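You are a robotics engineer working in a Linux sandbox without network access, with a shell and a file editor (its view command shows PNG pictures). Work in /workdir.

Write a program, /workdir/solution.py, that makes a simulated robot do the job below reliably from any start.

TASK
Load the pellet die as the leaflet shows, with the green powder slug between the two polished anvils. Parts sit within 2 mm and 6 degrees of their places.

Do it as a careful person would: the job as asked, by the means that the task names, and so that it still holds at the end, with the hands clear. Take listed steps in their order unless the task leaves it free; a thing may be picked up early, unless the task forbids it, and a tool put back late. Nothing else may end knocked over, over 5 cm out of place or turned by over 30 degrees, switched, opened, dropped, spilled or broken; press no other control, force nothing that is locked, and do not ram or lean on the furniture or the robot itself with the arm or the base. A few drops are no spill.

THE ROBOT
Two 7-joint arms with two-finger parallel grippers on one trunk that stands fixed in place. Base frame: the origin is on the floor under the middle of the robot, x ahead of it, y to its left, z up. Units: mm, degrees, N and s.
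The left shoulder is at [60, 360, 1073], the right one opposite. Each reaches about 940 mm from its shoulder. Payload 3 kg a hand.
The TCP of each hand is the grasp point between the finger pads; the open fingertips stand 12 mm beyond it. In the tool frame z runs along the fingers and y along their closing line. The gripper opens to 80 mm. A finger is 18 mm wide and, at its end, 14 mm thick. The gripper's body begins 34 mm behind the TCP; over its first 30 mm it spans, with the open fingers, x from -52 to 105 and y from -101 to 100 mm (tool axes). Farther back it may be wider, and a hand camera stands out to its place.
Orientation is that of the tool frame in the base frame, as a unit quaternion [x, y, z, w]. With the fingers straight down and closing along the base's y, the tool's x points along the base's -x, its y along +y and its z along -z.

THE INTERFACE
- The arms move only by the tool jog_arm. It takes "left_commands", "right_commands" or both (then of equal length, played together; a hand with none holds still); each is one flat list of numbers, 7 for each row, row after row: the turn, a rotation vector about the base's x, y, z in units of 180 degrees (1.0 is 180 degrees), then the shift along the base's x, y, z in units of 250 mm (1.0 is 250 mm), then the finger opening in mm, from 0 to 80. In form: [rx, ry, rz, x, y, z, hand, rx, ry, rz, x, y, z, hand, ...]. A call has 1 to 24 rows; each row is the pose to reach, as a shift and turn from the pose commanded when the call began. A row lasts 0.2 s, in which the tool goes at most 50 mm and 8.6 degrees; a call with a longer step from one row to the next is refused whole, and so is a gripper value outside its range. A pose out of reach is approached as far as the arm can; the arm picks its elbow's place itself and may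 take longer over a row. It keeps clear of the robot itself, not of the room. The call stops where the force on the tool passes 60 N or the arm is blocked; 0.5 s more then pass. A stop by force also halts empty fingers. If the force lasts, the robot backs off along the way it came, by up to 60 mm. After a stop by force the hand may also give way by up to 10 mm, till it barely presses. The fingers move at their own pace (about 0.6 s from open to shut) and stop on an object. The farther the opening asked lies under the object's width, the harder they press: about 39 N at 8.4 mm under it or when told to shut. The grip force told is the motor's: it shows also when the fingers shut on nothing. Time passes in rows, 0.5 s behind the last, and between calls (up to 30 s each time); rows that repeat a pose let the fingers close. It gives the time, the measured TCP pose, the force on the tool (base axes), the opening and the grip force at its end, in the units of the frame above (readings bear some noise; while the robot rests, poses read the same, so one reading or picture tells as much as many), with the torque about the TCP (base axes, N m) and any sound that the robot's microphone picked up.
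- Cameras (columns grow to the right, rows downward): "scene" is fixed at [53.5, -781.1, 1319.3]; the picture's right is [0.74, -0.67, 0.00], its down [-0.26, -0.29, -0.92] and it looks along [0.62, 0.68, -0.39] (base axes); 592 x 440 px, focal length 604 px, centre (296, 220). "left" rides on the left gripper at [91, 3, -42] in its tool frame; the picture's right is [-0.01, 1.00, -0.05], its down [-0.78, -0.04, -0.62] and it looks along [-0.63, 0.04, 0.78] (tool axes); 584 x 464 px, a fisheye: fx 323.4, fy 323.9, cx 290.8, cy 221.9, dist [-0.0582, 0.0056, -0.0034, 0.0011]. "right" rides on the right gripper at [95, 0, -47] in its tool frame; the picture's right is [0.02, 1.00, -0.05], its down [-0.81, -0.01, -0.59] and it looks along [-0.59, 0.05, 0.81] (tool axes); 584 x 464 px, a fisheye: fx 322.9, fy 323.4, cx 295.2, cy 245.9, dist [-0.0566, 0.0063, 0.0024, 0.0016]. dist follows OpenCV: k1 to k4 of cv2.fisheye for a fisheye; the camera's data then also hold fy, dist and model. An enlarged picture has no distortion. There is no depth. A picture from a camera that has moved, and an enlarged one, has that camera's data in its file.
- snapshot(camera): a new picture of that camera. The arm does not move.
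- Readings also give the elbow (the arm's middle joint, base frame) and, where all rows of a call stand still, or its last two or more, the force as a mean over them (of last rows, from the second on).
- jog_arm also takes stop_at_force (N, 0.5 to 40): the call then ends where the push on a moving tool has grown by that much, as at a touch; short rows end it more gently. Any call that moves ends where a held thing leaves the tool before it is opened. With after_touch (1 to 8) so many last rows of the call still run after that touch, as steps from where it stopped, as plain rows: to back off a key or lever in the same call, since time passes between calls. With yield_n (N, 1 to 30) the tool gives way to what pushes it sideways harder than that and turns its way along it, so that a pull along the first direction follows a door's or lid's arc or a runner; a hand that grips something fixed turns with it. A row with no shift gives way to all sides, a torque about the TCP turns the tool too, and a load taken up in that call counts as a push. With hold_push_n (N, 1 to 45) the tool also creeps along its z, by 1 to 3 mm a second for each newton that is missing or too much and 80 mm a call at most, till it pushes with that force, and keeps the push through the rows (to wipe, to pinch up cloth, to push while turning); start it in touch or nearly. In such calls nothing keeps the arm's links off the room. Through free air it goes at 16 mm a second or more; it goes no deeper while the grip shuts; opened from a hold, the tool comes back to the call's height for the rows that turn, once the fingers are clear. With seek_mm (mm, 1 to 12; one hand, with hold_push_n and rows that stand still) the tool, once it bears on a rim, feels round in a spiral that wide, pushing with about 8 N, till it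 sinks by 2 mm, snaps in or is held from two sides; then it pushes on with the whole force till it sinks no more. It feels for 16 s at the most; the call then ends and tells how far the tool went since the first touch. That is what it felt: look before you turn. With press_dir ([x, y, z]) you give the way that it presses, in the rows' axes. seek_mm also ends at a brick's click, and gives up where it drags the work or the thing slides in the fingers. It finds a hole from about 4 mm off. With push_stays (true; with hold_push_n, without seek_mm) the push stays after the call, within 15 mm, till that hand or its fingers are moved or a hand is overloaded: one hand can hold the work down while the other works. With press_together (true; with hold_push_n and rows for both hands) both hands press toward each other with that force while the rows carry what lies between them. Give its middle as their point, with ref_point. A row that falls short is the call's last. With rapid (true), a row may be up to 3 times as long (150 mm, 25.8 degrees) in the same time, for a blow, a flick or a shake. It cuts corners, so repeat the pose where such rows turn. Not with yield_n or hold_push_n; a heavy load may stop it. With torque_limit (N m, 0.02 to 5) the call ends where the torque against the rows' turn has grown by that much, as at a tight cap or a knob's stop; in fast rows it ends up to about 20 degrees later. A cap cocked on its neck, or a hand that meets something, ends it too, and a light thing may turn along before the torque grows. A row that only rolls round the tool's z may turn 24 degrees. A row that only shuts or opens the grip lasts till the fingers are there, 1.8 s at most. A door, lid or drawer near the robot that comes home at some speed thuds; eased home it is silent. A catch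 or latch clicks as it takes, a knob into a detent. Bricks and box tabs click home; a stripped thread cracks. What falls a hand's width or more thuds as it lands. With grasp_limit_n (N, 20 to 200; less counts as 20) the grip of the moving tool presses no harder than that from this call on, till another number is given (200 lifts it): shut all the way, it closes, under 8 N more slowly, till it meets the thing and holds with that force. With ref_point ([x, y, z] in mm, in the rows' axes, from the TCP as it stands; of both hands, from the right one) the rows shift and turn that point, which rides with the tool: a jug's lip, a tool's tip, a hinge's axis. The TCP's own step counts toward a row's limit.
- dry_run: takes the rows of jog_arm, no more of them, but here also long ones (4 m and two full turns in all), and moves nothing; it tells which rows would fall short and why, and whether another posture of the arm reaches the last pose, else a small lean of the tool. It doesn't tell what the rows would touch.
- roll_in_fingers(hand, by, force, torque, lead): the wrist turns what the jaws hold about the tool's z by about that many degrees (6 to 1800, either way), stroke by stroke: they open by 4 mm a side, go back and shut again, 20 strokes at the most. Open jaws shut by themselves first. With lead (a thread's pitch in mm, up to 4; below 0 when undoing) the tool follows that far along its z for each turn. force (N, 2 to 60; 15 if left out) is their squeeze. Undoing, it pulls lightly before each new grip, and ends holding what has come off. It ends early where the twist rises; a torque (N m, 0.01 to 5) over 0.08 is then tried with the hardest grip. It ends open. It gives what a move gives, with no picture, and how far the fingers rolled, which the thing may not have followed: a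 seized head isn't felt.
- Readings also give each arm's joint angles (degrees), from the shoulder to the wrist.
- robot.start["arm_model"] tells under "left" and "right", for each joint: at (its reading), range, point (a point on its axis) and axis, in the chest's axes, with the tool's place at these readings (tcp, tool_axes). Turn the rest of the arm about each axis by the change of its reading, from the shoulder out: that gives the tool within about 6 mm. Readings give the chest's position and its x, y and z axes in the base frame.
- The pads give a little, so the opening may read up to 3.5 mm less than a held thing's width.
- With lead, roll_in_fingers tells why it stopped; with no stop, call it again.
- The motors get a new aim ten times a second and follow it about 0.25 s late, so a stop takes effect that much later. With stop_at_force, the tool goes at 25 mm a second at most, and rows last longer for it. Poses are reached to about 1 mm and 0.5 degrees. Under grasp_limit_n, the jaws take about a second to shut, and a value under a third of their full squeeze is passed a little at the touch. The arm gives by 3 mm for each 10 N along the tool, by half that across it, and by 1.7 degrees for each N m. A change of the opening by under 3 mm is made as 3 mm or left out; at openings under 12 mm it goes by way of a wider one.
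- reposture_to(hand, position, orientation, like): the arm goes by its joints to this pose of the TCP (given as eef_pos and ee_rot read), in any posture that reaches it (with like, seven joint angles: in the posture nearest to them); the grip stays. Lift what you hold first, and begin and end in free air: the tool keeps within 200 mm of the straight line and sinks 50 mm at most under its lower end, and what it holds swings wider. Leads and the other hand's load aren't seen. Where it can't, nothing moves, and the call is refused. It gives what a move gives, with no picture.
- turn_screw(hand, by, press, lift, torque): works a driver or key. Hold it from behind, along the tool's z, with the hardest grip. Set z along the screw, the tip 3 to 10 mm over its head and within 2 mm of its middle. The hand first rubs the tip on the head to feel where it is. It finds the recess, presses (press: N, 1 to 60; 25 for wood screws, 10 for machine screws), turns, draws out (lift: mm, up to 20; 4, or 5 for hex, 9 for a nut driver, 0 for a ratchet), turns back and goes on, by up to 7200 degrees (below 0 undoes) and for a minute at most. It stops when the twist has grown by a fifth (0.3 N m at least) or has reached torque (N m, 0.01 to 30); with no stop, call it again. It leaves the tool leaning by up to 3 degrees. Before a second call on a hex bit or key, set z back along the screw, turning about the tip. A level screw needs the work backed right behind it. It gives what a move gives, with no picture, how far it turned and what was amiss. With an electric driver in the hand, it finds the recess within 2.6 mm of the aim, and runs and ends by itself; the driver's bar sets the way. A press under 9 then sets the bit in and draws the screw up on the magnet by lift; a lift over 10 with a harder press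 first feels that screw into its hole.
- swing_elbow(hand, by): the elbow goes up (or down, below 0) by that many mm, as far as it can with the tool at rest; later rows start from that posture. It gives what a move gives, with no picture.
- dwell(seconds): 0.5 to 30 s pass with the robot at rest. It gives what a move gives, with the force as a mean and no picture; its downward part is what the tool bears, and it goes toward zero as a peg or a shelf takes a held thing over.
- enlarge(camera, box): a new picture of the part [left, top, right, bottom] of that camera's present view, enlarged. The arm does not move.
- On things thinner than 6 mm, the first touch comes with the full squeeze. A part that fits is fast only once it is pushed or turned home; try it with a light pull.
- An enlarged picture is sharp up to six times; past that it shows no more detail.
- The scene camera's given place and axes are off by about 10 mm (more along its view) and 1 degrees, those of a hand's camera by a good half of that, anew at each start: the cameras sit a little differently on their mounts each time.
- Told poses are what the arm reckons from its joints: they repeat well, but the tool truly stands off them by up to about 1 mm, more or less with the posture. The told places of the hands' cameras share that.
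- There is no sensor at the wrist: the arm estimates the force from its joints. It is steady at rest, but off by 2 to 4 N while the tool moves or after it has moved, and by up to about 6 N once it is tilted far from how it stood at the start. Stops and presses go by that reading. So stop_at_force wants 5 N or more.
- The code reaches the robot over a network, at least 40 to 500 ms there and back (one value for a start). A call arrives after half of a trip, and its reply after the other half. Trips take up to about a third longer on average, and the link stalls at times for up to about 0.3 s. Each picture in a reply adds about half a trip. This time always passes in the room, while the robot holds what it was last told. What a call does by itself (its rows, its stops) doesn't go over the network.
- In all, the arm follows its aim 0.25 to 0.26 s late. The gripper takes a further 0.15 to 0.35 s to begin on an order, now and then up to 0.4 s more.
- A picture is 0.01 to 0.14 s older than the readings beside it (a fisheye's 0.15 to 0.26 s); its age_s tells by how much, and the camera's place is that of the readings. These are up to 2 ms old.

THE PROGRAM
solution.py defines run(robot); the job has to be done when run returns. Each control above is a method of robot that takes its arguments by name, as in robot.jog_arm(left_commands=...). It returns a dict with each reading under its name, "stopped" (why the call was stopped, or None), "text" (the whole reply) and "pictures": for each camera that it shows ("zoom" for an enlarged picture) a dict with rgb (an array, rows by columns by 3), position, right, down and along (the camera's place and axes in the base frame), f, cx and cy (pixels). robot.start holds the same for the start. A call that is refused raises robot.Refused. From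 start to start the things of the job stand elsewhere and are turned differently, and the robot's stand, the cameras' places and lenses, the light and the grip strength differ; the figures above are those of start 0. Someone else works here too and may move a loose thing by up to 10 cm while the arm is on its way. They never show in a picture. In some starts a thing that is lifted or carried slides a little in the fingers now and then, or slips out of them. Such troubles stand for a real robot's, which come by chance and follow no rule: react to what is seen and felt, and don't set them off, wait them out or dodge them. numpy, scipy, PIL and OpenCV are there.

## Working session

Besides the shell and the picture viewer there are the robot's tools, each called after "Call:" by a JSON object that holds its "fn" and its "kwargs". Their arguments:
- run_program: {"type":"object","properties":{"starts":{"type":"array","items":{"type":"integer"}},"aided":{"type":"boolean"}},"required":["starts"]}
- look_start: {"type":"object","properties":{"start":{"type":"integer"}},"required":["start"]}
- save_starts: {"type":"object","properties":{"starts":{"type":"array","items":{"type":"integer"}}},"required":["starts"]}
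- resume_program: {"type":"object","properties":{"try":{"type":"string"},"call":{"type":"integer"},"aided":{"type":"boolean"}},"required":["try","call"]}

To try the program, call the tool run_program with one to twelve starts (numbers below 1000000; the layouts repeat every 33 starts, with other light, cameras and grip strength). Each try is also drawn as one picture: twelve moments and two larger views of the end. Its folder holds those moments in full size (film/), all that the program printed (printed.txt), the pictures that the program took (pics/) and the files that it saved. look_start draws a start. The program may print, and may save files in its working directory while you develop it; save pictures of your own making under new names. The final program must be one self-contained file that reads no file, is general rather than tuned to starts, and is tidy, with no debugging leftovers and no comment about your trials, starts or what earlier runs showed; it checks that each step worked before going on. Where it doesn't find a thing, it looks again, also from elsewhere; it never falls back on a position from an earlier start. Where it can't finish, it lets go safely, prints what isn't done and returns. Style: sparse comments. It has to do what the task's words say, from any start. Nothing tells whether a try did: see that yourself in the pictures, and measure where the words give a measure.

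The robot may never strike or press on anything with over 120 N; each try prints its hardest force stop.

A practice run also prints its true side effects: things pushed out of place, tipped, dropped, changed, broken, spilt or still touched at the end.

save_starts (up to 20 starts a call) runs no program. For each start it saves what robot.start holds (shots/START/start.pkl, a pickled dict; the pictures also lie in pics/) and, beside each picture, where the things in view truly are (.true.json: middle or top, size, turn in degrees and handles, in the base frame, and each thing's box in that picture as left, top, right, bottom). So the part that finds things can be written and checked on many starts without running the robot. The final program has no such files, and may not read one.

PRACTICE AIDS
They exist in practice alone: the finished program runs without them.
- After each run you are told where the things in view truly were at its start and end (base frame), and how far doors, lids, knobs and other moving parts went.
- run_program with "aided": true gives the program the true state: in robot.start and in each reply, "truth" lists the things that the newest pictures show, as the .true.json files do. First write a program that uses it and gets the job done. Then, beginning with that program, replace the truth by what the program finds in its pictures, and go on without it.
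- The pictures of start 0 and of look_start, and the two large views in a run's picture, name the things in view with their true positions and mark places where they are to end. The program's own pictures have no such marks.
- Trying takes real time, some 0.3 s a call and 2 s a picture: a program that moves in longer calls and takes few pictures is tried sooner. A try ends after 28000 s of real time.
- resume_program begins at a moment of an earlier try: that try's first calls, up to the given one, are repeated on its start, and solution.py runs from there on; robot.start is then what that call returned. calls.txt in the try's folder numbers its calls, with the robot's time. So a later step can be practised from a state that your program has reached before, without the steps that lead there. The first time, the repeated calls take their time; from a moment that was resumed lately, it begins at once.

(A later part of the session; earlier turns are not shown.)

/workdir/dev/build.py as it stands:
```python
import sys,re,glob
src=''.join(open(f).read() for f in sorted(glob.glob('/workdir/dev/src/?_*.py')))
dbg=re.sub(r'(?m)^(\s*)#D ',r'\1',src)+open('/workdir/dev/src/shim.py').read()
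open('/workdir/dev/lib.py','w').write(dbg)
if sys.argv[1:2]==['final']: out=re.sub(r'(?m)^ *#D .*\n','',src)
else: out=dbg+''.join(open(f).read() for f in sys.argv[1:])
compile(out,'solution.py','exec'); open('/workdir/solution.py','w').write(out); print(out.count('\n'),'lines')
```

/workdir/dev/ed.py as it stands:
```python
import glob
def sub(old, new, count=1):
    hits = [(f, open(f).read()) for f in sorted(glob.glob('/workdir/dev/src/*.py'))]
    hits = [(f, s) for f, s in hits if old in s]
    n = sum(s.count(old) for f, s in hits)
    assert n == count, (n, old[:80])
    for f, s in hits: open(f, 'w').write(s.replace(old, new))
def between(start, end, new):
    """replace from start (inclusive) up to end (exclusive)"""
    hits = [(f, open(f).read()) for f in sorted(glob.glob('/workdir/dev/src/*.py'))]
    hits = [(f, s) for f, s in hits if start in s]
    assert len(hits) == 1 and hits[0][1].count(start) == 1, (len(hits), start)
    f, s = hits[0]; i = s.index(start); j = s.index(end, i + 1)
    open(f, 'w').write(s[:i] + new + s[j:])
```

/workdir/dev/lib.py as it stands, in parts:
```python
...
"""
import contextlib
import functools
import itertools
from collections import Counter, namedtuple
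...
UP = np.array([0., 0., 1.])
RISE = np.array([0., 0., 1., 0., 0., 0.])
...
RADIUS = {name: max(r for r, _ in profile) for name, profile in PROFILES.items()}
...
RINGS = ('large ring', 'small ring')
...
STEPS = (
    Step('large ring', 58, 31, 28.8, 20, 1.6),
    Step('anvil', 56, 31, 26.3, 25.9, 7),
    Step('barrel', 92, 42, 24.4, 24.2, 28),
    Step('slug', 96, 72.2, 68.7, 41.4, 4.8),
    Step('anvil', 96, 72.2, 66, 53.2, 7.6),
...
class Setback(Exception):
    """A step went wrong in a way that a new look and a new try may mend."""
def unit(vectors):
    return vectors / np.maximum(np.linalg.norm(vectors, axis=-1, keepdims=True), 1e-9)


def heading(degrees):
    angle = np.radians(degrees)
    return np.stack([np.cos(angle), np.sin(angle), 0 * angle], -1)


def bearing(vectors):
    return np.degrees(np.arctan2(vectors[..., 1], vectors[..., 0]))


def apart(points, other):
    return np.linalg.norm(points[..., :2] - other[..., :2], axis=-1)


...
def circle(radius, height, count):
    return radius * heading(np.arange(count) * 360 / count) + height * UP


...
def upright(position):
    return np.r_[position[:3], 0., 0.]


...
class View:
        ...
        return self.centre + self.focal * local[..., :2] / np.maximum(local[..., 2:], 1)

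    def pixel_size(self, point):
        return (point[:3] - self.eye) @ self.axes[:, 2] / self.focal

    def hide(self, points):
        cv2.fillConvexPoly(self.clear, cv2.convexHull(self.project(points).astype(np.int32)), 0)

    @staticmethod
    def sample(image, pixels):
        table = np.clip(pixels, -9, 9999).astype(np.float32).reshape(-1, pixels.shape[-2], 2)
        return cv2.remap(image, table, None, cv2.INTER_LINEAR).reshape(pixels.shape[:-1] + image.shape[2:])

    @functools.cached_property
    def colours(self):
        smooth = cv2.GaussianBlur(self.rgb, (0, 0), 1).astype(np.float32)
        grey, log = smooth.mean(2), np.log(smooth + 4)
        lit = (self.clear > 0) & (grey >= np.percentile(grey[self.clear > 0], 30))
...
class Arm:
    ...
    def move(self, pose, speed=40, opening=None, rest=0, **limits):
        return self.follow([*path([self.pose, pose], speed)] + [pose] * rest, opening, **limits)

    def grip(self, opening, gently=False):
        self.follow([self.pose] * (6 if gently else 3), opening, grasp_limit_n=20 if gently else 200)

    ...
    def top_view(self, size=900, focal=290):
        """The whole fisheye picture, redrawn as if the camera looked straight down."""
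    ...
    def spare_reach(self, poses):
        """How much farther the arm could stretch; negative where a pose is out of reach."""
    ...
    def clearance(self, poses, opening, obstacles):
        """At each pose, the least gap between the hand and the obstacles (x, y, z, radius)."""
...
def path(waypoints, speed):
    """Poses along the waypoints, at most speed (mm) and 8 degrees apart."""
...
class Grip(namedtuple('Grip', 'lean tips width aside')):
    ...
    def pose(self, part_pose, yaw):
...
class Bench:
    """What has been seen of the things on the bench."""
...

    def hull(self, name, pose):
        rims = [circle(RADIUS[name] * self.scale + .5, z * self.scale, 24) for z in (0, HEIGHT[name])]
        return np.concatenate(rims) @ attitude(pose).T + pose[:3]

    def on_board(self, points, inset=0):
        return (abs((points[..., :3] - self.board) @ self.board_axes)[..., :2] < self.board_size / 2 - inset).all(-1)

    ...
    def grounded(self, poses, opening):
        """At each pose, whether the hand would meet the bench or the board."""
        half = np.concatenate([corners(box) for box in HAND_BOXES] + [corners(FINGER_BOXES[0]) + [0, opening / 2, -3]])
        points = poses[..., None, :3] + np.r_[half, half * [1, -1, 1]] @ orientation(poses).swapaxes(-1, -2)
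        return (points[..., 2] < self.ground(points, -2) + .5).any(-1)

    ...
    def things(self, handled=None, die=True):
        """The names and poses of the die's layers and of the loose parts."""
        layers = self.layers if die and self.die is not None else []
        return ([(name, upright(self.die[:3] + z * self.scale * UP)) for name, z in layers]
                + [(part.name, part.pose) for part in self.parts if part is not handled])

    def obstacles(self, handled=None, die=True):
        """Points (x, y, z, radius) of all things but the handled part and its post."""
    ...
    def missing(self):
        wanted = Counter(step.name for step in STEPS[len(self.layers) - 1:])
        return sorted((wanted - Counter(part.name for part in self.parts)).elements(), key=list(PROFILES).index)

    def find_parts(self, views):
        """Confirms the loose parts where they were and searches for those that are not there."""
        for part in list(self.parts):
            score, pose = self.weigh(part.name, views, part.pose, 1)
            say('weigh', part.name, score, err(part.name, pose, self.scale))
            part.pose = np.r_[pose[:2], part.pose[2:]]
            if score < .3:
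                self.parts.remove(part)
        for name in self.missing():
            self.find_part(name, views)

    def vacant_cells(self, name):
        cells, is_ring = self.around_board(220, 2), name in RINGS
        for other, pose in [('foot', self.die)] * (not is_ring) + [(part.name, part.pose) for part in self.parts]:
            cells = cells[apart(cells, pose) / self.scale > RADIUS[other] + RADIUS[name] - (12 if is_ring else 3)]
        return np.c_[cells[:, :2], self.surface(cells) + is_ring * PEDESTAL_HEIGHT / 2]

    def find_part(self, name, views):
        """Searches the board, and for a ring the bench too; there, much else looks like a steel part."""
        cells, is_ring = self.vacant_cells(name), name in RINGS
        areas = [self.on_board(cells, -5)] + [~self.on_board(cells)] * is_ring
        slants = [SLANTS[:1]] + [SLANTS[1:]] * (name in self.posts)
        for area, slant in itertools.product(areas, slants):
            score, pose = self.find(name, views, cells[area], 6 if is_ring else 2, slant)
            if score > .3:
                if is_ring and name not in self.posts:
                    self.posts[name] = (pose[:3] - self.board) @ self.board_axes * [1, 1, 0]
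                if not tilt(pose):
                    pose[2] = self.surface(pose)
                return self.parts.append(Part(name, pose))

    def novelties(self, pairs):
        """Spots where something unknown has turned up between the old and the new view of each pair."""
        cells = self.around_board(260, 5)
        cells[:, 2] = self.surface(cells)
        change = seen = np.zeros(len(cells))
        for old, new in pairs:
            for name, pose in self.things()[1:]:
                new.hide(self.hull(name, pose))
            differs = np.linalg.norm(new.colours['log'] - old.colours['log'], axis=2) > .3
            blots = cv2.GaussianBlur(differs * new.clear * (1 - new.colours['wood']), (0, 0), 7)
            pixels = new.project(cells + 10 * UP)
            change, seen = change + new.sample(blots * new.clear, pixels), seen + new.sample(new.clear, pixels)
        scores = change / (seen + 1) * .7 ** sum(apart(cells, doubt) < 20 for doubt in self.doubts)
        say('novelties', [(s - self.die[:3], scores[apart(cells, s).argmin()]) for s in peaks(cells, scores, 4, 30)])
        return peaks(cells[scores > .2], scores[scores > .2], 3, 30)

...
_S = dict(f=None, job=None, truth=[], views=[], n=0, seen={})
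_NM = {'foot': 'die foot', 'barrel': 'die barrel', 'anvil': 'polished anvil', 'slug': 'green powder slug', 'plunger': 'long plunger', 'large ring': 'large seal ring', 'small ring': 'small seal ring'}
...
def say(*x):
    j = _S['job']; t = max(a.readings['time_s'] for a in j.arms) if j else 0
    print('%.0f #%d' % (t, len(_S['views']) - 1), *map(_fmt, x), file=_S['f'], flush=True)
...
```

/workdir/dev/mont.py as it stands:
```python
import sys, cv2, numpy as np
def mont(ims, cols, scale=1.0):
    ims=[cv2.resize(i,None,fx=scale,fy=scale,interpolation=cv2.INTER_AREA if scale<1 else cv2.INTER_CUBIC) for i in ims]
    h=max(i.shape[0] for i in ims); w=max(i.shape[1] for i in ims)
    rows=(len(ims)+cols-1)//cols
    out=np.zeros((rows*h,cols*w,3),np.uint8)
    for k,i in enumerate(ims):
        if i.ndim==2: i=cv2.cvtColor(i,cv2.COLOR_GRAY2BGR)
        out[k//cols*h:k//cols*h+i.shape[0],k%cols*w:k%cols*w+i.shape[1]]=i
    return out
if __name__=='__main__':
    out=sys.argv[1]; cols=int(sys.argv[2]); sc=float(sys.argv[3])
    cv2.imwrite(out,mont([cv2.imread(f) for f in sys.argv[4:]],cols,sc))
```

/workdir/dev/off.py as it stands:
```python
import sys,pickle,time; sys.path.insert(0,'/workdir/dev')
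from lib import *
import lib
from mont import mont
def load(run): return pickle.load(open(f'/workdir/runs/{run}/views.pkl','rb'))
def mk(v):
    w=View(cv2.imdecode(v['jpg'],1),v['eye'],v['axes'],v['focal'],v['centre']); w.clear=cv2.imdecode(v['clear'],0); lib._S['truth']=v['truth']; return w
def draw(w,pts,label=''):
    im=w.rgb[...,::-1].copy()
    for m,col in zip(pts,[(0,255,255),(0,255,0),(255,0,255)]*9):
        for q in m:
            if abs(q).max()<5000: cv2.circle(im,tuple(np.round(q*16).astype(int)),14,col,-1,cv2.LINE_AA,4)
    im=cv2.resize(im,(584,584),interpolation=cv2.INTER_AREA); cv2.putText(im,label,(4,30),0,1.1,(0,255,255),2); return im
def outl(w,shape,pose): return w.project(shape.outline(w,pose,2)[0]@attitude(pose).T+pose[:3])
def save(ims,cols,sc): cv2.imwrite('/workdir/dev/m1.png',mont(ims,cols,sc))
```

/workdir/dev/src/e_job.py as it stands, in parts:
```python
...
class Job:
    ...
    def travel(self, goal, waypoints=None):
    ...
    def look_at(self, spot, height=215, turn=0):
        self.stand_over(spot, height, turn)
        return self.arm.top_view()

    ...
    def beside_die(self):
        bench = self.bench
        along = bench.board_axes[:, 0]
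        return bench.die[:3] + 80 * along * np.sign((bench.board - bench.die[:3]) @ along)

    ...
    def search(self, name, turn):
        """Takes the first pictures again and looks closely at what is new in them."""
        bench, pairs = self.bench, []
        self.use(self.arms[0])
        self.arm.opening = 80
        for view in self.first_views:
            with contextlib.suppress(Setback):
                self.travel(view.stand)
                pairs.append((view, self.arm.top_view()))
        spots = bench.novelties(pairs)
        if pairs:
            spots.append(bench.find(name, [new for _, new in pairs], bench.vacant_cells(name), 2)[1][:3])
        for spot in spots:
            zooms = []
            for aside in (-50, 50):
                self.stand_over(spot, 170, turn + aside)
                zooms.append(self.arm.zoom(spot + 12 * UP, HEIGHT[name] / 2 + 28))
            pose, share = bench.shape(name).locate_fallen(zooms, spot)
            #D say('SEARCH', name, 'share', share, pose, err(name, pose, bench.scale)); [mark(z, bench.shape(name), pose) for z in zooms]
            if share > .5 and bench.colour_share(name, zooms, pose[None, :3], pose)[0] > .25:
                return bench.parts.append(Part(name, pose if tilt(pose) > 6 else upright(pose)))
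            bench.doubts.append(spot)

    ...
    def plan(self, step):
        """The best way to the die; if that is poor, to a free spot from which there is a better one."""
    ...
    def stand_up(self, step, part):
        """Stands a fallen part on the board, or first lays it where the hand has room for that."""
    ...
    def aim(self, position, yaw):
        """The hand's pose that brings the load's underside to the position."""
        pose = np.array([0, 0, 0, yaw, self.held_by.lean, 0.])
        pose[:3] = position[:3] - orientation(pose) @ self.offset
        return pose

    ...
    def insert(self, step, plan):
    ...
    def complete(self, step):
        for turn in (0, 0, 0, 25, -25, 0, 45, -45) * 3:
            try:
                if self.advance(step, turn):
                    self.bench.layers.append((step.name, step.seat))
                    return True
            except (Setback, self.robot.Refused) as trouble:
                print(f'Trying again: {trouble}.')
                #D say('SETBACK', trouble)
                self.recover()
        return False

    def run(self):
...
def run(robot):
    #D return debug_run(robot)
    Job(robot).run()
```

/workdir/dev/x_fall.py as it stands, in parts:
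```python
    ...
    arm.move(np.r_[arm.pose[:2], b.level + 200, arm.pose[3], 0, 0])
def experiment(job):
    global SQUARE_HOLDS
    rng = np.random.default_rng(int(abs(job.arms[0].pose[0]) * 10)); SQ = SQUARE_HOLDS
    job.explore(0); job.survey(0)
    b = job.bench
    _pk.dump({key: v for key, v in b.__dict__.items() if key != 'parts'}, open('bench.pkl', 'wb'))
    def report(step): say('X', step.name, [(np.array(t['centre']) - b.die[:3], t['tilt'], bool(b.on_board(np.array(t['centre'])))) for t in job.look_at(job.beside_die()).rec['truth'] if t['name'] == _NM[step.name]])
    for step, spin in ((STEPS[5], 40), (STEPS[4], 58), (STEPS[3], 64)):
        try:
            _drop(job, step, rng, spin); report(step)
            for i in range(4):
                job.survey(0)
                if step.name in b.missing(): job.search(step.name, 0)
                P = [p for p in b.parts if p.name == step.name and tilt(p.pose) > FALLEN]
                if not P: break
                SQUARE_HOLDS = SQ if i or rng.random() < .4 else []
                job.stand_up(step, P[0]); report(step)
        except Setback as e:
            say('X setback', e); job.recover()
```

```bash
cd /workdir/dev && python3 - <<'EOF'
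from ed import *
sub('''        for name in self.missing():
            self.find_part(name, views)
''','''        for name in self.missing():
            if name in RINGS or not self.doubts:
                self.find_part(name, views)
''')
sub('''                    self.bench.layers.append((step.name, step.seat))
''','''                    self.bench.layers.append((step.name, step.seat))
                    self.bench.doubts.clear()
''')
open('x_fall.py','w').write('''def experiment(job):
    rng = np.random.default_rng(int(abs(job.arms[0].pose[0]) * 10)); b = job.bench
    todo = {3: 60, 4: 55, 5: 30}; insert, stand_up = job.insert, job.stand_up
    def report(step): say('X', step.name, [(np.array(t['centre']) - b.die[:3], t['tilt'], bool(b.on_board(np.array(t['centre'])))) for t in job.look_at(job.beside_die()).rec['truth'] if t['name'] == _NM[step.name]])
    def stand(step, part): stand_up(step, part); report(step)
    def drop(step, plan):
        spin = todo.pop(STEPS.index(step), None)
        if spin is None: return insert(step, plan)
        arm = job.arm; d = unit((b.board - b.die[:3]) * [1, 1, 0])
        goal = job.aim(b.die[:3] + d * rng.uniform(70, 125) + rng.normal(0, 12, 3) * [1, 1, 0] + 90 * UP, plan.place_yaw); job.travel(goal)
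        C = np.array([goal * [1, 1, 1, 0, 0, 0] + [0, 0, z, y, s, 0] for z in range(-60, 40, 10) for y in bearing(goal[:3] - arm.shoulder) + arm.twists for s in (spin, -spin)])
        ok = (arm.spare_reach(C) > 15) & (arm.spare_reach(C + 80 * RISE) > 15) & (arm.clearance(C, 40, b.obstacles(job.load)) > 12) & ~b.grounded(C - 12 * RISE, 40)
        job.travel(C[ok.argmax()]); say('X dropping', arm.pose, np.array(arm.joints))
        arm.grip(plan.grip.width + 14); job.load = None; b.parts.remove(plan.part); arm.move(arm.pose + 70 * RISE); report(step)
        raise Setback('emulated slip')
    job.insert, job.stand_up = drop, stand
    job.run()
''')
EOF
python3 build.py x_fall.py
```

```text
1672 lines
```

Call:
{"fn": "run_program", "kwargs": {"starts": [2,9,4], "aided": true}}

```text
start 2: the program ran to its end; ended at 641 s after 427 calls; force stops 0; side effects: none; picture: runs/055_start2/film.png
truly, at the start (base frame, mm): die foot middle [706.0, -221.0, 860.0], turned 143.0 degrees; large seal ring middle [710.0, 159.0, 864.0], turned -2.0 degrees; polished anvil middle [681.0, 35.0, 862.0], turned 156.0 degrees; die barrel middle [790.0, 159.0, 878.0], turned 3.0 degrees; green powder slug middle [678.0, -48.0, 860.0], turned -68.0 degrees; polished anvil middle [784.0, 26.0, 862.0], turned 152.0 degrees; long plunger middle [747.0, -56.0, 879.0], turned 133.0 degrees; small seal ring middle [698.0, 81.0, 864.0], turned 171.0 degrees; die leaflet middle [662.0, -489.0, 978.0], turned -95.0 degrees; chalk suspension tube middle [854.0, -424.0, 897.0], turned -97.0 degrees; chalk suspension tube middle [862.0, -350.0, 897.0], turned -97.0 degrees; settled oxide tube middle [845.0, -499.0, 897.0], turned -97.0 degrees; die parts board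 middle [735.0, 46.0, 855.0], turned -99.0 degrees; wax tube middle [841.0, -536.0, 897.0], turned -97.0 degrees; yellow tube rack middle [852.0, -443.0, 869.0], turned -97.0 degrees
truly, at the end (base frame, mm): die foot middle [708.0, -221.0, 860.0], turned 143.0 degrees; large seal ring middle [714.0, -213.0, 867.0], turned -39.0 degrees; die barrel middle [714.0, -214.0, 893.0], turned -75.0 degrees; polished anvil middle [714.0, -214.0, 905.0], turned 10.0 degrees; long plunger middle [714.0, -214.0, 937.0], turned -8.0 degrees; small seal ring middle [714.0, -214.0, 918.0], turned 163.0 degrees; die leaflet middle [662.0, -489.0, 978.0], turned -95.0 degrees
truly, parts that move: balance tare button slides from 0 (shut) to 3 (open) mm: -0 at the start, -0 to -0 on the way, -0 at the end; balance power switch turns from -7 (shut) to 7 (open) degrees: -7 at the start, -7 to -7 on the way, -7 at the end; hot plate stirrer heat dial turns from 0 (shut) to 240 (open) degrees: 107.9 at the start, 107.9 to 107.9 on the way, 107.9 at the end; hot plate stirrer power switch turns from -7 (shut) to 7 (open) degrees: -7 at the start, -7 to -7 on the way, -7 at the end; balance pan slides from -1 (shut) to 6 (open) mm: -0 at the start, -0 to -0 on the way, -0 at the end; hot plate stirrer speed dial turns from 0 (shut) to 240 (open) degrees: 6 at the start, 6 to 6 on the way, 6 at the end; main bench first top drawer slides from 0 (shut) to 370 (open) mm: 0 at the start, 0 to 0 on the way, 0 at the end
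Trying again: the barrel slipped out of the fingers.
Trying again: there is no free way for the hand.
Trying again: emulated slip.
Trying again: emulated slip.
The die is loaded.

start 9: the program ran to its end; ended at 881 s after 632 calls; force stops 0; side effects: none; picture: runs/055_start9/film.png
truly, at the start (base frame, mm): die foot middle [621.0, -174.0, 868.0], turned 130.0 degrees; large seal ring middle [652.0, 180.0, 873.0], turned 174.0 degrees; polished anvil middle [618.0, 32.0, 870.0], turned -126.0 degrees; die barrel middle [717.0, 155.0, 887.0], turned -137.0 degrees; green powder slug middle [705.0, 49.0, 868.0], turned 14.0 degrees; polished anvil middle [637.0, -25.0, 870.0], turned 162.0 degrees; long plunger middle [717.0, -24.0, 888.0], turned 69.0 degrees; small seal ring middle [642.0, 103.0, 873.0], turned -4.0 degrees; die parts board middle [682.0, 70.0, 863.0], turned -97.0 degrees; die leaflet middle [669.0, -470.0, 984.0], turned -95.0 degrees; chalk suspension tube middle [850.0, -326.0, 904.0], turned -96.0 degrees; chalk suspension tube middle [841.0, -401.0, 904.0], turned -96.0 degrees
truly, at the end (base frame, mm): die foot middle [621.0, -176.0, 868.0], turned 130.0 degrees; large seal ring middle [629.0, -169.0, 875.0], turned -142.0 degrees; die barrel middle [629.0, -169.0, 902.0], turned -138.0 degrees; long plunger middle [629.0, -170.0, 949.0], turned -1.0 degrees; small seal ring middle [629.0, -169.0, 930.0], turned 5.0 degrees; die leaflet middle [669.0, -470.0, 984.0], turned -95.0 degrees
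truly, parts that move: balance tare button slides from 0 (shut) to 3 (open) mm: -0 at the start, -0 to -0 on the way, -0 at the end; balance power switch turns from -7 (shut) to 7 (open) degrees: -7 at the start, -7 to -7 on the way, -7 at the end; hot plate stirrer heat dial turns from 0 (shut) to 240 (open) degrees: 82.9 at the start, 82.9 to 82.9 on the way, 82.9 at the end; hot plate stirrer power switch turns from -7 (shut) to 7 (open) degrees: -7 at the start, -7 to -7 on the way, -7 at the end; hot plate stirrer speed dial turns from 0 (shut) to 240 (open) degrees: 178.1 at the start, 178.1 to 178.1 on the way, 178.1 at the end; main bench first top drawer slides from 0 (shut) to 370 (open) mm: 0 at the start, 0 to 0 on the way, 0 at the end; balance pan slides from -1 (shut) to 6 (open) mm: 0 at the start, 0 to 0 on the way, 0 at the end
Trying again: the large ring lies otherwise than it seemed.
Trying again: the hand did not get to its place.
Trying again: emulated slip.
Trying again: the slug is not where it was seen.
Trying again: emulated slip.
Trying again: the anvil is not where it was seen.
Trying again: emulated slip.
The die is loaded.

start 4: the program ran to its end; ended at 711 s after 489 calls; force stops 0; side effects: none; picture: runs/055_start4/film.png
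truly, at the start (base frame, mm): die foot middle [653.0, -202.0, 867.0], turned -56.0 degrees; large seal ring middle [693.0, 114.0, 873.0], turned -179.0 degrees; polished anvil middle [666.0, -33.0, 870.0], turned 48.0 degrees; die barrel middle [761.0, 117.0, 885.0], turned -152.0 degrees; green powder slug middle [783.0, -21.0, 868.0], turned 165.0 degrees; polished anvil middle [683.0, -77.0, 870.0], turned -13.0 degrees; long plunger middle [749.0, -84.0, 886.0], turned 162.0 degrees; small seal ring middle [690.0, 35.0, 873.0], turned -2.0 degrees; die leaflet middle [625.0, -514.0, 985.0], turned -97.0 degrees; die parts board middle [730.0, 3.0, 863.0], turned -92.0 degrees; chalk suspension tube middle [839.0, -384.0, 906.0], turned -97.0 degrees; hot plate stirrer speed dial middle [867.0, -285.0, 908.0], turned to 156.2 degrees (shut 0.0, open 240.0)
truly, at the end (base frame, mm): die foot middle [658.0, -202.0, 867.0], turned -57.0 degrees; large seal ring middle [651.0, -206.0, 874.0], turned 163.0 degrees; polished anvil middle [650.0, -206.0, 911.0], turned -177.0 degrees; die barrel middle [650.0, -206.0, 899.0], turned 135.0 degrees; long plunger middle [651.0, -206.0, 942.0], turned -9.0 degrees; small seal ring middle [650.0, -206.0, 924.0], turned 6.0 degrees; die leaflet middle [625.0, -514.0, 985.0], turned -97.0 degrees
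truly, parts that move: hot plate stirrer speed dial turns from 0 (shut) to 240 (open) degrees: 156.2 at the start, 156.2 to 156.2 on the way, 156.2 at the end; balance tare button slides from 0 (shut) to 3 (open) mm: -0 at the start, -0 to -0 on the way, -0 at the end; hot plate stirrer heat dial turns from 0 (shut) to 240 (open) degrees: 190.1 at the start, 190.1 to 190.1 on the way, 190.1 at the end; balance power switch turns from -7 (shut) to 7 (open) degrees: -7 at the start, -7 to -7 on the way, -7 at the end; hot plate stirrer power switch turns from -7 (shut) to 7 (open) degrees: -7 at the start, -7 to -7 on the way, -7 at the end; balance pan slides from -1 (shut) to 6 (open) mm: -0 at the start, -0 to -0 on the way, -0 at the end; main bench first top drawer slides from 0 (shut) to 370 (open) mm: 0 at the start, 0 to 0 on the way, 0 at the end
Trying again: the hand met something on its way down.
Trying again: the hand met something on its way down.
Trying again: the hand met something on its way down.
Trying again: the slug slipped out of the fingers.
Trying again: emulated slip.
Trying again: emulated slip.
Trying again: the small ring slipped out of the fingers.
The die is loaded.
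```

```bash
cd /workdir && for f in runs/055*/out.txt; do echo == $f; grep -E " (X|SEARCH|STAND|STOP|SETBACK) |inspect [asp][nl].*tilt|Error" $f | grep -v emulated | cut -c1-180 | head -32; done
```

```text
== runs/055_start2/out.txt
85 #16 STOP stopped in row 12 (left hand): the force on the tool changed by as muc [707.9 10.7 882.9 170.4 -0.3 0.3] aim [707.7 11.1 868.4 170.4 0.0 0.0] [0.900 0.400 2.40] 7.00 26
212 #32 STOP stopped in row 6 (left hand): the held thing left the tool; the comman [741.8 61.9 918.2 180.1 0.3 -0.5] aim [715.1 8.5 918.3 179.9 0.0 0.0] [-1.000 0.200 -0.100] 41.3
212 #33 SETBACK the barrel slipped out of the fingers
280 #43 SETBACK there is no free way for the hand
378 #54 X dropping [724.0 -102.0 917.7 286.3 55.0 0.0] [32.7 51.2 1.8 70.1 -53.1 85.5 -54.4]
386 #55 X anvil [[[0.9 -1.5 31.9] 0 False] [[6.9 123.5 15.9] 180 True]]
400 #58 inspect anvil [720.2 -88.7 855.3 0.0 0.0] share 0.944 moved [-1.6 1.7 0.5] ERR[0.2 0.3 1.0] tilt 180
454 #65 X dropping [720.2 -104.0 917.0 94.2 -30.0 0.0] [45.1 48.9 -25.2 73.3 -9.5 72.8 115.5]
461 #66 X plunger [[[7.4 128.0 17.9] 89 True]]
515 #80 SEARCH plunger share 0.932 [720.0 -109.2 863.9 -89.6 0.5] ERR[-0.9 -0.0 0.0] tilt 89
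515 #80 STAND plunger 6.37 right [720.0 -109.2 863.9 -89.6 0.5] 19.27 [720.3 -61.3 871.8 269.7 40.0 0.0] [730.0 7.5 904.7 157.7 -42.0 0.0]
529 #81 inspect plunger [720.1 -108.1 864.3 -89.6 0.5] share 0.939 moved [0.1 1.1 0.4] ERR[-0.8 1.1 0.4] tilt 89
556 #84 X plunger [[[14.3 221.3 33.0] 0 True]]
== runs/055_start4/out.txt
134 #20 STOP stopped in row 3 (right hand): the force on the tool changed by as muc [685.4 -94.7 889.6 149.7 -0.4 0.0] aim [685.3 -94.9 875.2 149.8 0.0 0.0] [1.100 0.700 1.100] 15.
134 #20 SETBACK the hand met something on its way down
153 #23 STOP stopped in row 3 (right hand): the force on the tool changed by as muc [685.8 -94.9 889.5 149.9 0.3 -0.1] aim [685.2 -95.1 875.3 149.8 0.0 0.0] [0.900 0.600 1.400] 15.
153 #23 SETBACK the hand met something on its way down
173 #26 STOP stopped in row 3 (right hand): the force on the tool changed by as muc [685.9 -94.3 889.6 149.7 -0.1 -0.3] aim [685.4 -95.1 875.3 149.7 0.0 0.0] [0.000 1.500 1.800] 15
173 #26 SETBACK the hand met something on its way down
332 #48 STOP stopped in row 16 (right hand): the held thing left the tool; the comm [672.2 -79.8 960.5 267.4 39.0 0.1] aim [672.8 -80.3 929.7 320.2 60.0 0.0] [2.70 0.800 1.500] 11.
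332 #49 SETBACK the slug slipped out of the fingers
419 #59 X dropping [667.8 -146.8 921.7 251.0 55.0 0.0] [27.4 57.5 6.1 55.9 -38.2 111.5 -37.7]
427 #60 X anvil [[[19.7 69.7 18.5] 180 True] [[1.7 0.7 33.5] 0 False]]
438 #63 inspect anvil [668.9 -137.3 862.4 -0.0 0.0] share 0.895 moved [0.0 0.9 0.1] ERR[-0.1 -0.3 -0.1] tilt 180
483 #70 X dropping [682.4 -99.7 922.6 110.4 -30.0 0.0] [36.9 34.6 -9.1 93.2 -28.5 60.3 114.9]
490 #71 X plunger [[[26.6 121.2 19.4] 90 True]]
551 #85 SEARCH plunger share 0.813 [686.0 -107.3 872.3 -83.7 -32.1] ERR[0.5 0.7 0.4] tilt 90
551 #85 STAND plunger 3.78 right [686.0 -107.3 872.3 -83.7 -32.1] 18.83 [668.7 -62.4 879.9 291.0 47.0 0.0] [730.1 -29.5 911.0 161.8 -40.5 0.0]
571 #86 inspect plunger [685.8 -108.2 871.3 -83.7 -32.1] share 0.923 moved [-0.1 -0.9 -1.0] ERR[0.4 -0.1 -0.6] tilt 90
597 #89 X plunger [[[83.9 176.5 34.2] 0 True]]
660 #99 SETBACK the small ring slipped out of the fingers
== runs/055_start9/out.txt
78 #16 STOP stopped in row 10 (left hand): the force on the tool changed by as muc [628.3 -18.6 894.3 140.4 -0.4 -0.0] aim [629.0 -17.1 874.4 140.5 0.0 0.0] [1.900 -0.600 1.800] 7.
96 #19 SETBACK the large ring lies otherwise than it seemed
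156 #27 SETBACK the hand did not get to its place
286 #49 X dropping [651.0 -80.4 898.2 -52.9 60.0 0.0] [-12.6 61.7 53.4 88.6 -159.8 2.9 -73.8]
298 #50 X slug [[[34.1 71.6 7.5] 0 False]]
359 #64 SEARCH slug share 0.970 [664.0 -96.7 850.8 0.3 -0.0] ERR[0.0 0.3 -0.9]
375 #65 SETBACK the slug is not where it was seen
438 #79 SEARCH slug share 0.891 [722.8 -124.3 851.4 0.2 -3.3] ERR[0.4 0.6 -0.4]
509 #87 X dropping [635.3 -87.4 901.2 305.2 55.0 0.0] [24.0 34.0 16.5 103.9 -70.6 72.8 -45.1]
518 #88 X anvil [[[27.4 54.0 8.5] 0 False] [[0.4 -0.0 35.5] 0 False]]
529 #91 SETBACK the anvil is not where it was seen
592 #105 SEARCH anvil share 0.634 [656.0 -114.5 850.5 0.5 -1.0] ERR[-0.1 0.4 -1.2]
648 #113 X dropping [647.6 -20.8 924.6 -49.2 30.0 0.0] [-6.4 36.0 38.4 111.6 -35.9 13.4 -175.0]
658 #114 X plunger [[[8.0 160.1 20.4] 90 True]]
710 #128 SEARCH plunger share 0.845 [655.0 -27.6 871.2 -67.3 -60.2] ERR[0.8 -0.3 -0.9] tilt 90
710 #128 STAND plunger 4.20 left [655.0 -27.6 871.2 -67.3 -60.2] 20.62 [620.1 11.4 878.4 -48.2 47.0 -0.0] [715.5 129.0 913.7 100.2 -41.1 0.0]
722 #129 inspect plunger [654.3 -27.5 872.0 -67.3 -60.2] share 0.902 moved [-0.8 0.1 0.8] ERR[0.0 -0.2 -0.1] tilt 90
743 #131 STOP stopped in row 13 (left hand): the force on the tool changed by as muc [716.7 128.3 914.2 99.7 -41.5 -0.4] aim [716.3 128.9 910.7 100.2 -41.1 0.0] [-0.400 -2.00 1.300
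751 #132 X plunger [[[88.3 291.1 36.6] 0 True]]
808 #141 STOP stopped in row 3 (left hand): the held thing left the tool; the comman [642.6 98.6 881.9 169.3 0.0 0.0] aim [642.7 99.0 882.4 169.4 0.0 0.0] [-1.900 -0.900 0.700] 33.
844 #141 STOP stopped in row 3 (left hand): the held thing left the tool; the comman [643.0 99.3 882.7 170.5 0.1 -0.1] aim [642.7 99.0 882.4 170.6 0.0 0.0] [-0.400 -1.100 -0.100] 3
```

```bash
cd /workdir && grep -vE " (weigh|find|board|route|leaflet|touch|in air) " runs/055_start4/out.txt | sed 's/the force on the tool changed by as muc//' | awk '$1>50 && $1<300' | cut -c1-190 | head -44; echo; grep -E " die " runs/055_start4/out.txt | grep share | cut -c1-80; echo; grep -vE " (weigh|find|board|leaflet|touch|in air) " runs/055_start9/out.txt | awk '$1>125 && $1<175' | cut -c1-200
```

```text
56 #12 tipped 41.40 7.70 [-1.000 -1.000 -0.700]
60 #12 settle miss [-0.1 0.6 0.9 -0.1 0.1 0.1]
61 #12 settle miss [-0.2 0.2 -0.8 -0.1 0.1 0.1]
62 #13 inspect large ring [699.1 104.1 870.5 20.6 10.6] share 0.880 moved [1.5 -3.1 0.3] ERR[0.5 0.3 -0.4] tilt 23 yaw -177
62 #13 PLAN large ring 5.83 left [699.1 104.1 870.5 20.6 10.6] lean 0 yaws 209.4 210.1 19.04 [677.0 -108.3 862.3 0.0 0.0]
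69 #14 inspect large ring [699.2 104.0 870.3 20.6 10.6] share 0.886 moved [0.1 -0.1 -0.2] ERR[0.6 0.2 -0.5] tilt 23 yaw -177
75 #14 gripped 7.20 19.40 6.39
76 #15 load large ring share 0.851 True moved [-0.4 2.9 -0.1 19.3 10.0] 6.80 19.50 ERR[1.3 0.9 -1.0] tilt 22 yaw -177
81 #16 load large ring share 0.856 True moved [-0.3 0.8 0.3 19.3 10.3] 6.80 19.80 ERR[0.7 -0.2 -1.0] tilt 22 yaw -177
92 #16 CLINGS 7.20 21.20
94 #17 load large ring share 0.764 True moved [0.7 -1.4 7.4 -1.3 0.2] 7.20 21.00 ERR[1.5 0.4 -0.7] tilt 1 yaw -178
102 #17 touched down 9 [0.2 -0.7 -0.7 -0.1 -0.4 0.2] [-6.60 3.70 21.30]
108 #17 clings 2.20 0.000
116 #19 PLAN large ring 0.829 right [675.0 -110.3 862.3 0.0 0.0] lean 0 yaws 149.8 134.3 19.04 None
125 #19 mount right [-0.7 -2.3 7.7 0.3 -0.2 -0.2] 0.888
131 #20 inspect large ring [675.8 -111.4 861.7 -0.1 0.1] share 0.885 moved [0.8 -1.1 -0.5] ERR[-0.2 -0.4 -0.9] yaw -179
134 #20 STOP stopped in row 3 (right hand):  [685.4 -94.7 889.6 149.7 -0.4 0.0] aim [685.3 -94.9 875.2 149.8 0.0 0.0] [1.100 0.700 1.100] 15.80 0.100 [11.1 35.4 13.8 96.4 -10.8 49.4 59.7]
134 #20 SETBACK the hand met something on its way down
143 #22 PLAN large ring 0.136 right [674.8 -110.4 861.7 -0.1 0.1] lean 0 yaws 149.8 134.3 19.04 None
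148 #23 inspect large ring [675.7 -111.5 861.8 -0.1 0.1] share 0.861 moved [0.9 -1.1 0.1] ERR[-0.3 -0.5 -0.8] yaw -179
149 #23 settle miss [-0.1 -0.0 1.0 0.1 0.2 0.1]
150 #23 settle miss [-0.1 0.1 0.9 0.1 0.1 -0.1]
151 #23 settle miss [-0.0 0.1 0.9 0.1 0.1 -0.1]
153 #23 STOP stopped in row 3 (right hand):  [685.8 -94.9 889.5 149.9 0.3 -0.1] aim [685.2 -95.1 875.3 149.8 0.0 0.0] [0.900 0.600 1.400] 15.50 0.100 [11.0 35.6 13.9 96.0 -10.2 49.8 59.1]
153 #23 SETBACK the hand met something on its way down
158 #23 settle miss [-0.9 -0.7 -0.8 -0.1 0.2 0.2]
162 #24 settle miss [-0.0 -0.8 0.6 0.1 0.2 -0.0]
163 #25 PLAN large ring 0.162 right [675.7 -111.5 861.8 -0.1 0.1] lean 0 yaws 149.7 134.3 19.04 None
168 #26 inspect large ring [675.8 -111.5 861.8 -0.1 0.1] share 0.878 moved [0.1 0.0 -0.0] ERR[-0.2 -0.5 -0.8] yaw -179
170 #26 settle miss [0.1 0.4 1.0 0.1 -0.0 0.1]
171 #26 settle miss [0.2 0.4 1.0 0.1 0.0 0.0]
172 #26 settle miss [0.3 0.5 1.0 0.1 0.0 0.0]
173 #26 STOP stopped in row 3 (right hand):  [685.9 -94.3 889.6 149.7 -0.1 -0.3] aim [685.4 -95.1 875.3 149.7 0.0 0.0] [0.000 1.500 1.800] 15.50 0.300 [11.0 35.5 13.9 96.3 -10.4 49.3 59.4]
173 #26 SETBACK the hand met something on its way down
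182 #28 PLAN large ring 0.473 right [674.8 -110.5 861.8 -0.1 0.1] lean 0 yaws 141.8 126.3 -19.04 None
186 #29 inspect large ring [676.0 -111.4 861.7 -0.0 0.1] share 0.906 moved [1.2 -0.8 -0.1] ERR[-0.0 -0.4 -0.9] yaw -179
188 #29 settle miss [-0.1 -0.8 -0.8 -0.3 0.2 0.3]
193 #29 gripped 7.60 18.70 6.39
195 #30 load large ring share 0.903 True moved [-0.5 -0.8 0.1 -0.1 -0.0] 7.60 18.60 ERR[0.4 -0.8 -0.7] yaw -180
198 #31 load large ring share 0.934 True moved [0.6 0.3 -0.0 -0.1 -0.2] 7.60 18.40 ERR[0.4 -0.9 -1.0] yaw 165
198 #31 die [646.4 -207.3 851.9] share 0.892 moved [0.4 0.1 -0.4] ERR[0.2 -0.7 -0.4]
200 #31 settle miss [0.1 0.1 0.7 0.1 0.2 0.2]
204 #31 lowered None [0.4 0.3 0.7 0.1 0.1 0.1] [0.300 1.900 3.50] 7.20 18.10
211 #31 clings 5.40 0.100

198 #31 die [646.4 -207.3 851.9] share 0.892 moved [0.4 0.1 -0.4] ERR[0.2 -0.7 -
211 #32 die [647.5 -206.3 851.9] share 0.837 moved [1.1 1.0 0.1] ERR[0.3 -0.7 -0
236 #37 die [647.6 -206.3 851.9] share 0.890 moved [0.0 1.0 -0.0] ERR[0.3 -0.7 -
242 #38 die [648.0 -206.7 851.9] share 0.910 moved [0.4 -0.5 0.0] ERR[-0.3 -1.2 
281 #43 die [647.4 -206.6 851.8] share 0.883 moved [-0.6 0.2 -0.2] ERR[-0.9 -1.0
292 #44 die [647.6 -206.7 851.9] share 0.872 moved [0.1 -0.1 0.1] ERR[-0.7 -1.2 
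358 #54 die [647.9 -207.2 852.5] share 0.919 moved [0.3 -0.5 0.6] ERR[-0.4 -1.6 
387 #55 die [650.3 -206.7 851.5] share 0.892 moved [2.5 0.4 -1.0] ERR[-0.8 -0.3 
448 #65 die [650.0 -207.6 852.3] share 0.865 moved [-0.3 0.2 0.8] ERR[-1.2 -1.1 
455 #66 die [650.4 -207.2 852.6] share 0.844 moved [0.4 0.4 0.3] ERR[-0.8 -0.7 0
512 #77 die [651.1 -206.9 851.5] share 0.940 moved [0.7 0.3 -1.1] ERR[-0.1 -0.5 
515 #78 die [651.1 -206.5 851.8] share 0.915 moved [-0.0 0.4 0.3] ERR[-0.1 -0.1 
622 #94 die [650.6 -207.2 852.1] share 0.937 moved [0.6 -0.7 0.4] ERR[-0.5 -0.8 
630 #95 die [650.6 -207.0 852.2] share 0.928 moved [-0.0 0.2 0.0] ERR[-0.6 -0.6 
696 #104 die [650.7 -207.0 852.3] share 0.932 moved [1.1 -1.0 0.1] ERR[-0.5 -0.6
706 #105 die [650.6 -206.9 852.2] share 0.917 moved [-0.1 0.1 -0.0] ERR[-0.6 -0.

128 #24 load large ring share 0.841 True moved [-3.7 2.3 5.5 23.7 -0.9] 7.40 19.90 ERR[0.7 -0.3 -0.3] tilt 24 yaw -117
139 #24 clings 2.00 0.000
139 #24 route [668.9 22.4 922.5 185.6 0.0 0.0] [638.0 -10.0 1065.7 193.2 0.0 0.0] gap 16.48 7 [668.9 22.4 1065.7] 922.5 1065.7 0 [33.0 35.1 -5.1 90.2 3.9 55.3 32.5]
143 #24 settle miss [0.7 1.0 -0.2 -0.1 0.2 -0.0]
144 #25 route [638.0 -10.0 1065.7 193.2 0.0 0.0] [656.0 122.7 1065.7 204.2 0.0 0.0] gap 99.00 7 [645.9 48.4 1065.7] 1065.7 1065.7 0 [38.6 25.4 -7.5 84.3 3.5 70.7 43.7]
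147 #26 PLAN large ring 0.158 left [672.7 5.0 860.7 0.0 0.0] lean 0 yaws 121.7 124.9 -20.85 None
147 #26 route [656.0 122.7 1065.7 204.2 0.0 0.0] [655.0 -6.0 899.9 121.7 0.0 0.0] gap 20.00 7 [655.6 69.0 899.9] 1065.7 1065.7 0 [32.4 16.9 -12.0 97.3 3.9 66.4 43.4]
153 #27 inspect large ring [673.7 4.7 861.4 0.1 -0.1] share 0.914 moved [1.0 -0.3 0.6] ERR[0.7 -0.3 -1.1] yaw -114
154 #27 settle miss [0.1 -0.5 2.5 0.2 0.1 0.1]
155 #27 settle miss [0.8 -1.1 2.4 0.2 -0.1 0.1]
156 #27 settle miss [0.7 -1.1 2.4 0.2 -0.2 0.1]
156 #27 SETBACK the hand did not get to its place
158 #27 route [656.6 -7.3 930.3 121.8 -0.2 0.1] [644.6 15.5 1065.7 145.0 0.0 0.0] gap 33.21 7 [656.6 -7.3 1065.7] 930.3 1065.7 0 [31.6 35.2 0.0 89.9 -0.3 55.1 -26.3]
161 #27 settle miss [-2.0 1.7 -7.8 -0.1 0.5 0.0]
162 #28 route [644.6 15.5 1065.7 145.0 0.0 0.0] [655.9 148.9 1065.7 156.0 0.0 0.0] gap 99.00 7 [649.6 74.2 1065.7] 1065.7 1065.7 0 [33.4 23.9 -3.5 86.2 1.4 70.4 -5.3]
164 #29 PLAN large ring 1.056 left [673.7 5.7 861.4 0.1 -0.1] lean 0 yaws 185.8 156.9 20.85 None
164 #29 route [655.9 148.9 1065.7 156.0 0.0 0.0] [671.6 26.5 900.6 185.8 0.0 0.0] gap 20.01 7 [662.1 100.9 900.6] 1065.7 1065.7 0 [26.8 15.2 -8.0 99.1 2.1 66.3 -5.9]
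169 #30 inspect large ring [674.0 5.2 861.2 0.1 0.1] share 0.888 moved [0.3 -0.6 -0.2] ERR[1.0 0.2 -1.3] yaw -114
170 #30 settle miss [0.0 0.1 0.9 -0.0 0.5 -0.1]
```

```bash
cd /workdir && for s in 4 9; do grep -E " (weigh|find) anvil" runs/055_start$s/out.txt | head -8 | cut -c1-120; done; python3 - <<'EOF'
import sys; sys.path.insert(0,'dev')
from off import *
for s,idx in ((4,(9,14,19,22,28)),(9,(9,15,22,26,29))):
    L=load(f'055_start{s}')
    for i in idx: print(s,i,[t['centre'] for t in L[i]['truth'] if t['name'] in('polished anvil','long plunger')])
EOF
grep -n "def obstacles" -A12 dev/src/d_bench.py
```

```text
42 #11 find anvil [42.1 40.6 40.6 39.6] ERR[-2.4 -0.8 -0.2]
42 #11 find anvil [40.6 40.6 24.9 18.3] ERR[115.7 172.1 1.8]
116 #19 weigh anvil 0.410 ERR[-1.4 0.2 -0.2]
116 #19 weigh anvil 0.367 ERR[117.7 177.1 -1.2]
143 #22 weigh anvil 0.487 ERR[-0.4 -1.8 -1.2]
143 #22 weigh anvil 0.421 ERR[117.7 177.1 -1.2]
163 #25 weigh anvil 0.458 ERR[-0.4 -1.8 -1.2]
163 #25 weigh anvil 0.304 ERR[115.7 181.1 0.8]
39 #11 find anvil [46.5 41.3 41.1 40.1] ERR[-0.4 -0.9 -3.0]
39 #11 find anvil [41.3 41.1 40.1 38.8] ERR[113.4 -4.4 -2.0]
92 #18 weigh anvil 0.443 ERR[-0.4 -0.9 -2.0]
92 #18 weigh anvil 0.417 ERR[111.4 -3.4 0.0]
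106 #21 weigh anvil 0.440 ERR[0.6 0.1 0.0]
106 #21 weigh anvil 0.409 ERR[112.4 -3.4 0.0]
147 #26 weigh anvil 0.475 ERR[0.6 -0.9 -2.0]
147 #26 weigh anvil 0.435 ERR[112.4 2.6 -2.0]
4 9 [[666.0, -33.0, 870.0], [683.0, -77.0, 870.0], [749.0, -84.0, 886.0]]
4 14 [[666.0, -34.0, 870.0], [683.0, -77.0, 870.0], [749.0, -84.0, 886.0]]
4 19 [[666.0, -34.0, 870.0], [683.0, -77.0, 870.0], [749.0, -84.0, 886.0]]
4 22 [[666.0, -34.0, 870.0], [684.0, -76.0, 870.0], [749.0, -84.0, 886.0]]
4 28 [[666.0, -34.0, 870.0], [684.0, -76.0, 870.0], [749.0, -84.0, 886.0]]
9 9 [[618.0, 32.0, 870.0], [637.0, -25.0, 870.0], [717.0, -24.0, 888.0]]
9 15 [[618.0, 30.0, 870.0], [636.0, -27.0, 870.0], [717.0, -25.0, 888.0]]
9 22 [[618.0, 30.0, 870.0], [637.0, -27.0, 870.0], [717.0, -25.0, 888.0]]
9 26 [[618.0, 28.0, 870.0], [639.0, -29.0, 870.0], [718.0, -27.0, 888.0]]
9 29 [[618.0, 28.0, 870.0], [639.0, -27.0, 870.0], [718.0, -27.0, 888.0]]
116:    def obstacles(self, handled=None, die=True):
117-        """Points (x, y, z, radius) of all things but the handled part and its post."""
118-        if self.board is None:
119-            return self.leaflet
120-        k, clouds = self.scale, [self.leaflet, self.fence()]
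121-        clouds += [column(pose, RADIUS[name] * k, HEIGHT[name] * k) for name, pose in self.things(handled, die)]
122-        for name in self.posts:
123-            if not (handled and handled.name == name and self.on_post(handled.pose)):
124-                clouds.append(column(upright(self.post(name)), RADIUS[name] * .95, POST_HEIGHT - 1))
125-        return np.concatenate(clouds)
126-
127-    def find_board(self, views, known_size=False):
128-        step = 2
```

```bash
cd /workdir/dev && cat > parts_t.py <<'EOF'
from off import *
import glob,io,re
N={v:k for k,v in lib._NM.items()}
done=set(); jobs=[]
for d in sorted(glob.glob('/workdir/runs/0[3-9]*_start*'),reverse=True):
    s=int(d.split('start')[1])
    try: m=re.search(r'#(\d+) find small ring',open(d+'/out.txt').read())
    except OSError: continue
    if s in done or not m: continue
    done.add(s); jobs.append((s,d.split('/')[-1],int(m[1])))
lo={}
for s,run,i in sorted(jobs)[int(sys.argv[1])::2]:
    try: L=load(run)[:i+1]
    except OSError: continue
    lib._S['f']=io.StringIO(); b=Bench(); T=[t for v in L[::-1] for t in v['truth']]; g=lambda n:[t for t in T if t['name']==n]
    if not g('die parts board'): continue
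    f=g('die foot')[0]; k=b.scale=L[-1]['k']; b.level=f['centre'][2]-15.5*k
    b.die=upright(np.r_[f['centre'][:2],b.level]+8.6*k*heading(f['yaw']-90)); t=g('die parts board')[0]
    b.board=np.r_[t['centre'][:2],b.level+10]; b.board_axes=np.stack([heading(t['yaw']),heading(t['yaw']+90),UP],1); b.board_size=np.array(t['size'][:2])
    views=[mk(v) for v in L[-2:]]; lib._S['truth']=T[:60]; b.find_parts(views)
    o=''
    for p in b.parts:
        e=min(apart(p.pose,np.array(t['centre'])) for t in g(lib._NM[p.name])[:6])
        if e>4: o+=' %s off %.0f'%(p.name,e)
    sc=[(m[1],float(m[2])) for m in re.finditer(r'find (.*?) \[(\S+)',lib._S['f'].getvalue())]
    for n,v in sc: lo.setdefault(n,[]).append(v)
    if b.missing(): o+=' missing %s'%b.missing()
    lib._S['f']=io.StringIO(); b.find_part('anvil',views); lo.setdefault('ghost',[]).append(float(re.search(r'find (.*?) \[(\S+)',lib._S['f'].getvalue())[2]))
    if o: print(run,o,flush=True)
for n,v in lo.items(): print(n,len(v),np.sort(v)[[0,1,2,len(v)//2,-3,-2,-1]])
EOF
python3 build.py; (python3 parts_t.py 0 > f1.txt 2>&1 & python3 parts_t.py 1 > f2.txt 2>&1; wait); cat f1.txt f2.txt | cut -c1-140
python3 - <<'EOF'
from ed import *
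sub('''    @staticmethod
    def sample(image, pixels):''','''    def without(self, hulls):
        view = copy.copy(self)
        view.colours, view.clear = self.colours, self.clear.copy()
        for points in hulls:
            view.hide(points)
        return view

    @staticmethod
    def sample(image, pixels):''')
sub('import contextlib\n','import contextlib\nimport copy\n')
sub('''    def hull(self, name, pose):
        rims = [circle(RADIUS[name] * self.scale + .5, z''','''    def hull(self, name, pose, margin=.5):
        rims = [circle(RADIUS[name] * self.scale + margin, z''')
sub('''    def vacant_cells(self, name):''','''    def unexplained(self, view):
        """The view with the known parts blanked out, so that their edges are not taken for another's."""
        return view.without(self.hull(name, pose, 3) for name, pose in self.things()[1:])

    def vacant_cells(self, name):''')
sub('''        cells, is_ring = self.vacant_cells(name), name in RINGS
''','''        cells, views, is_ring = self.vacant_cells(name), list(map(self.unexplained, views)), name in RINGS
''')
sub('''            for name, pose in self.things()[1:]:
                new.hide(self.hull(name, pose))
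''','')
sub("pairs.append((view, self.arm.top_view()))","pairs.append((view, bench.unexplained(self.arm.top_view())))")
EOF
python3 build.py; (python3 parts_t.py 0 > f1.txt 2>&1 & python3 parts_t.py 1 > f2.txt 2>&1; wait); cat f1.txt f2.txt | cut -c1-140
```

```text
1655 lines
055_start4  anvil off 208
051_start7  anvil off 54
055_start9  anvil off 110
048_start73  anvil off 55
small ring 19 [69.9 70.  70.6 73.8 76.1 77.2 78.8]
slug 19 [63.4 64.5 67.6 71.9 76.6 76.8 78.8]
barrel 19 [51.9 56.6 57.3 61.9 65.7 66.9 66.9]
large ring 19 [63.7 67.4 67.9 77.1 83.2 83.6 84.1]
plunger 19 [51.8 55.9 62.1 68.3 71.4 72.7 73.8]
anvil 38 [40.1 40.6 40.6 47.9 60.4 60.8 62.3]
ghost 19 [24.7 29.7 30.8 37.5 41.4 44.1 45. ]
052_start37  anvil off 212
small ring 19 [68.  69.4 69.5 72.7 75.7 76.6 80.2]
slug 19 [63.7 64.1 64.6 72.2 75.  76.4 78.2]
barrel 19 [53.3 57.8 58.6 63.9 66.5 68.4 70.1]
large ring 19 [66.6 69.  70.4 76.3 79.5 81.5 81.6]
plunger 19 [57.3 58.5 60.  67.7 71.6 73.7 74.6]
anvil 38 [39.6 41.2 41.3 48.  57.6 58.2 59.7]
ghost 19 [22.5 26.6 28.5 36.9 41.8 42.1 42.4]
1665 lines
small ring 19 [69.9 70.  70.6 73.8 76.1 77.2 78.8]
slug 19 [63.4 64.5 67.6 71.9 76.6 76.8 78.8]
barrel 19 [51.9 56.6 57.3 61.9 65.7 66.9 66.9]
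large ring 19 [63.7 67.4 67.9 77.1 83.2 83.6 84.1]
plunger 19 [51.8 55.9 62.1 68.3 71.4 72.7 73.8]
anvil 38 [39.5 39.7 40.1 47.9 60.4 60.8 62.3]
ghost 19 [14.7 15.4 16.3 18.5 22.9 23.6 27.3]
small ring 19 [68.  69.4 69.5 72.7 75.7 76.6 80.2]
slug 19 [63.7 64.1 64.6 72.2 75.  76.4 78.2]
barrel 19 [53.3 57.8 58.6 63.9 66.5 68.4 70.1]
large ring 19 [66.6 69.  70.4 76.3 79.5 81.5 81.6]
plunger 19 [57.3 58.5 60.  67.7 71.6 73.7 74.6]
anvil 38 [39.6 41.2 41.3 48.  57.6 58.2 59.7]
ghost 19 [16.4 16.9 17.4 20.2 22.9 23.3 31.6]
```

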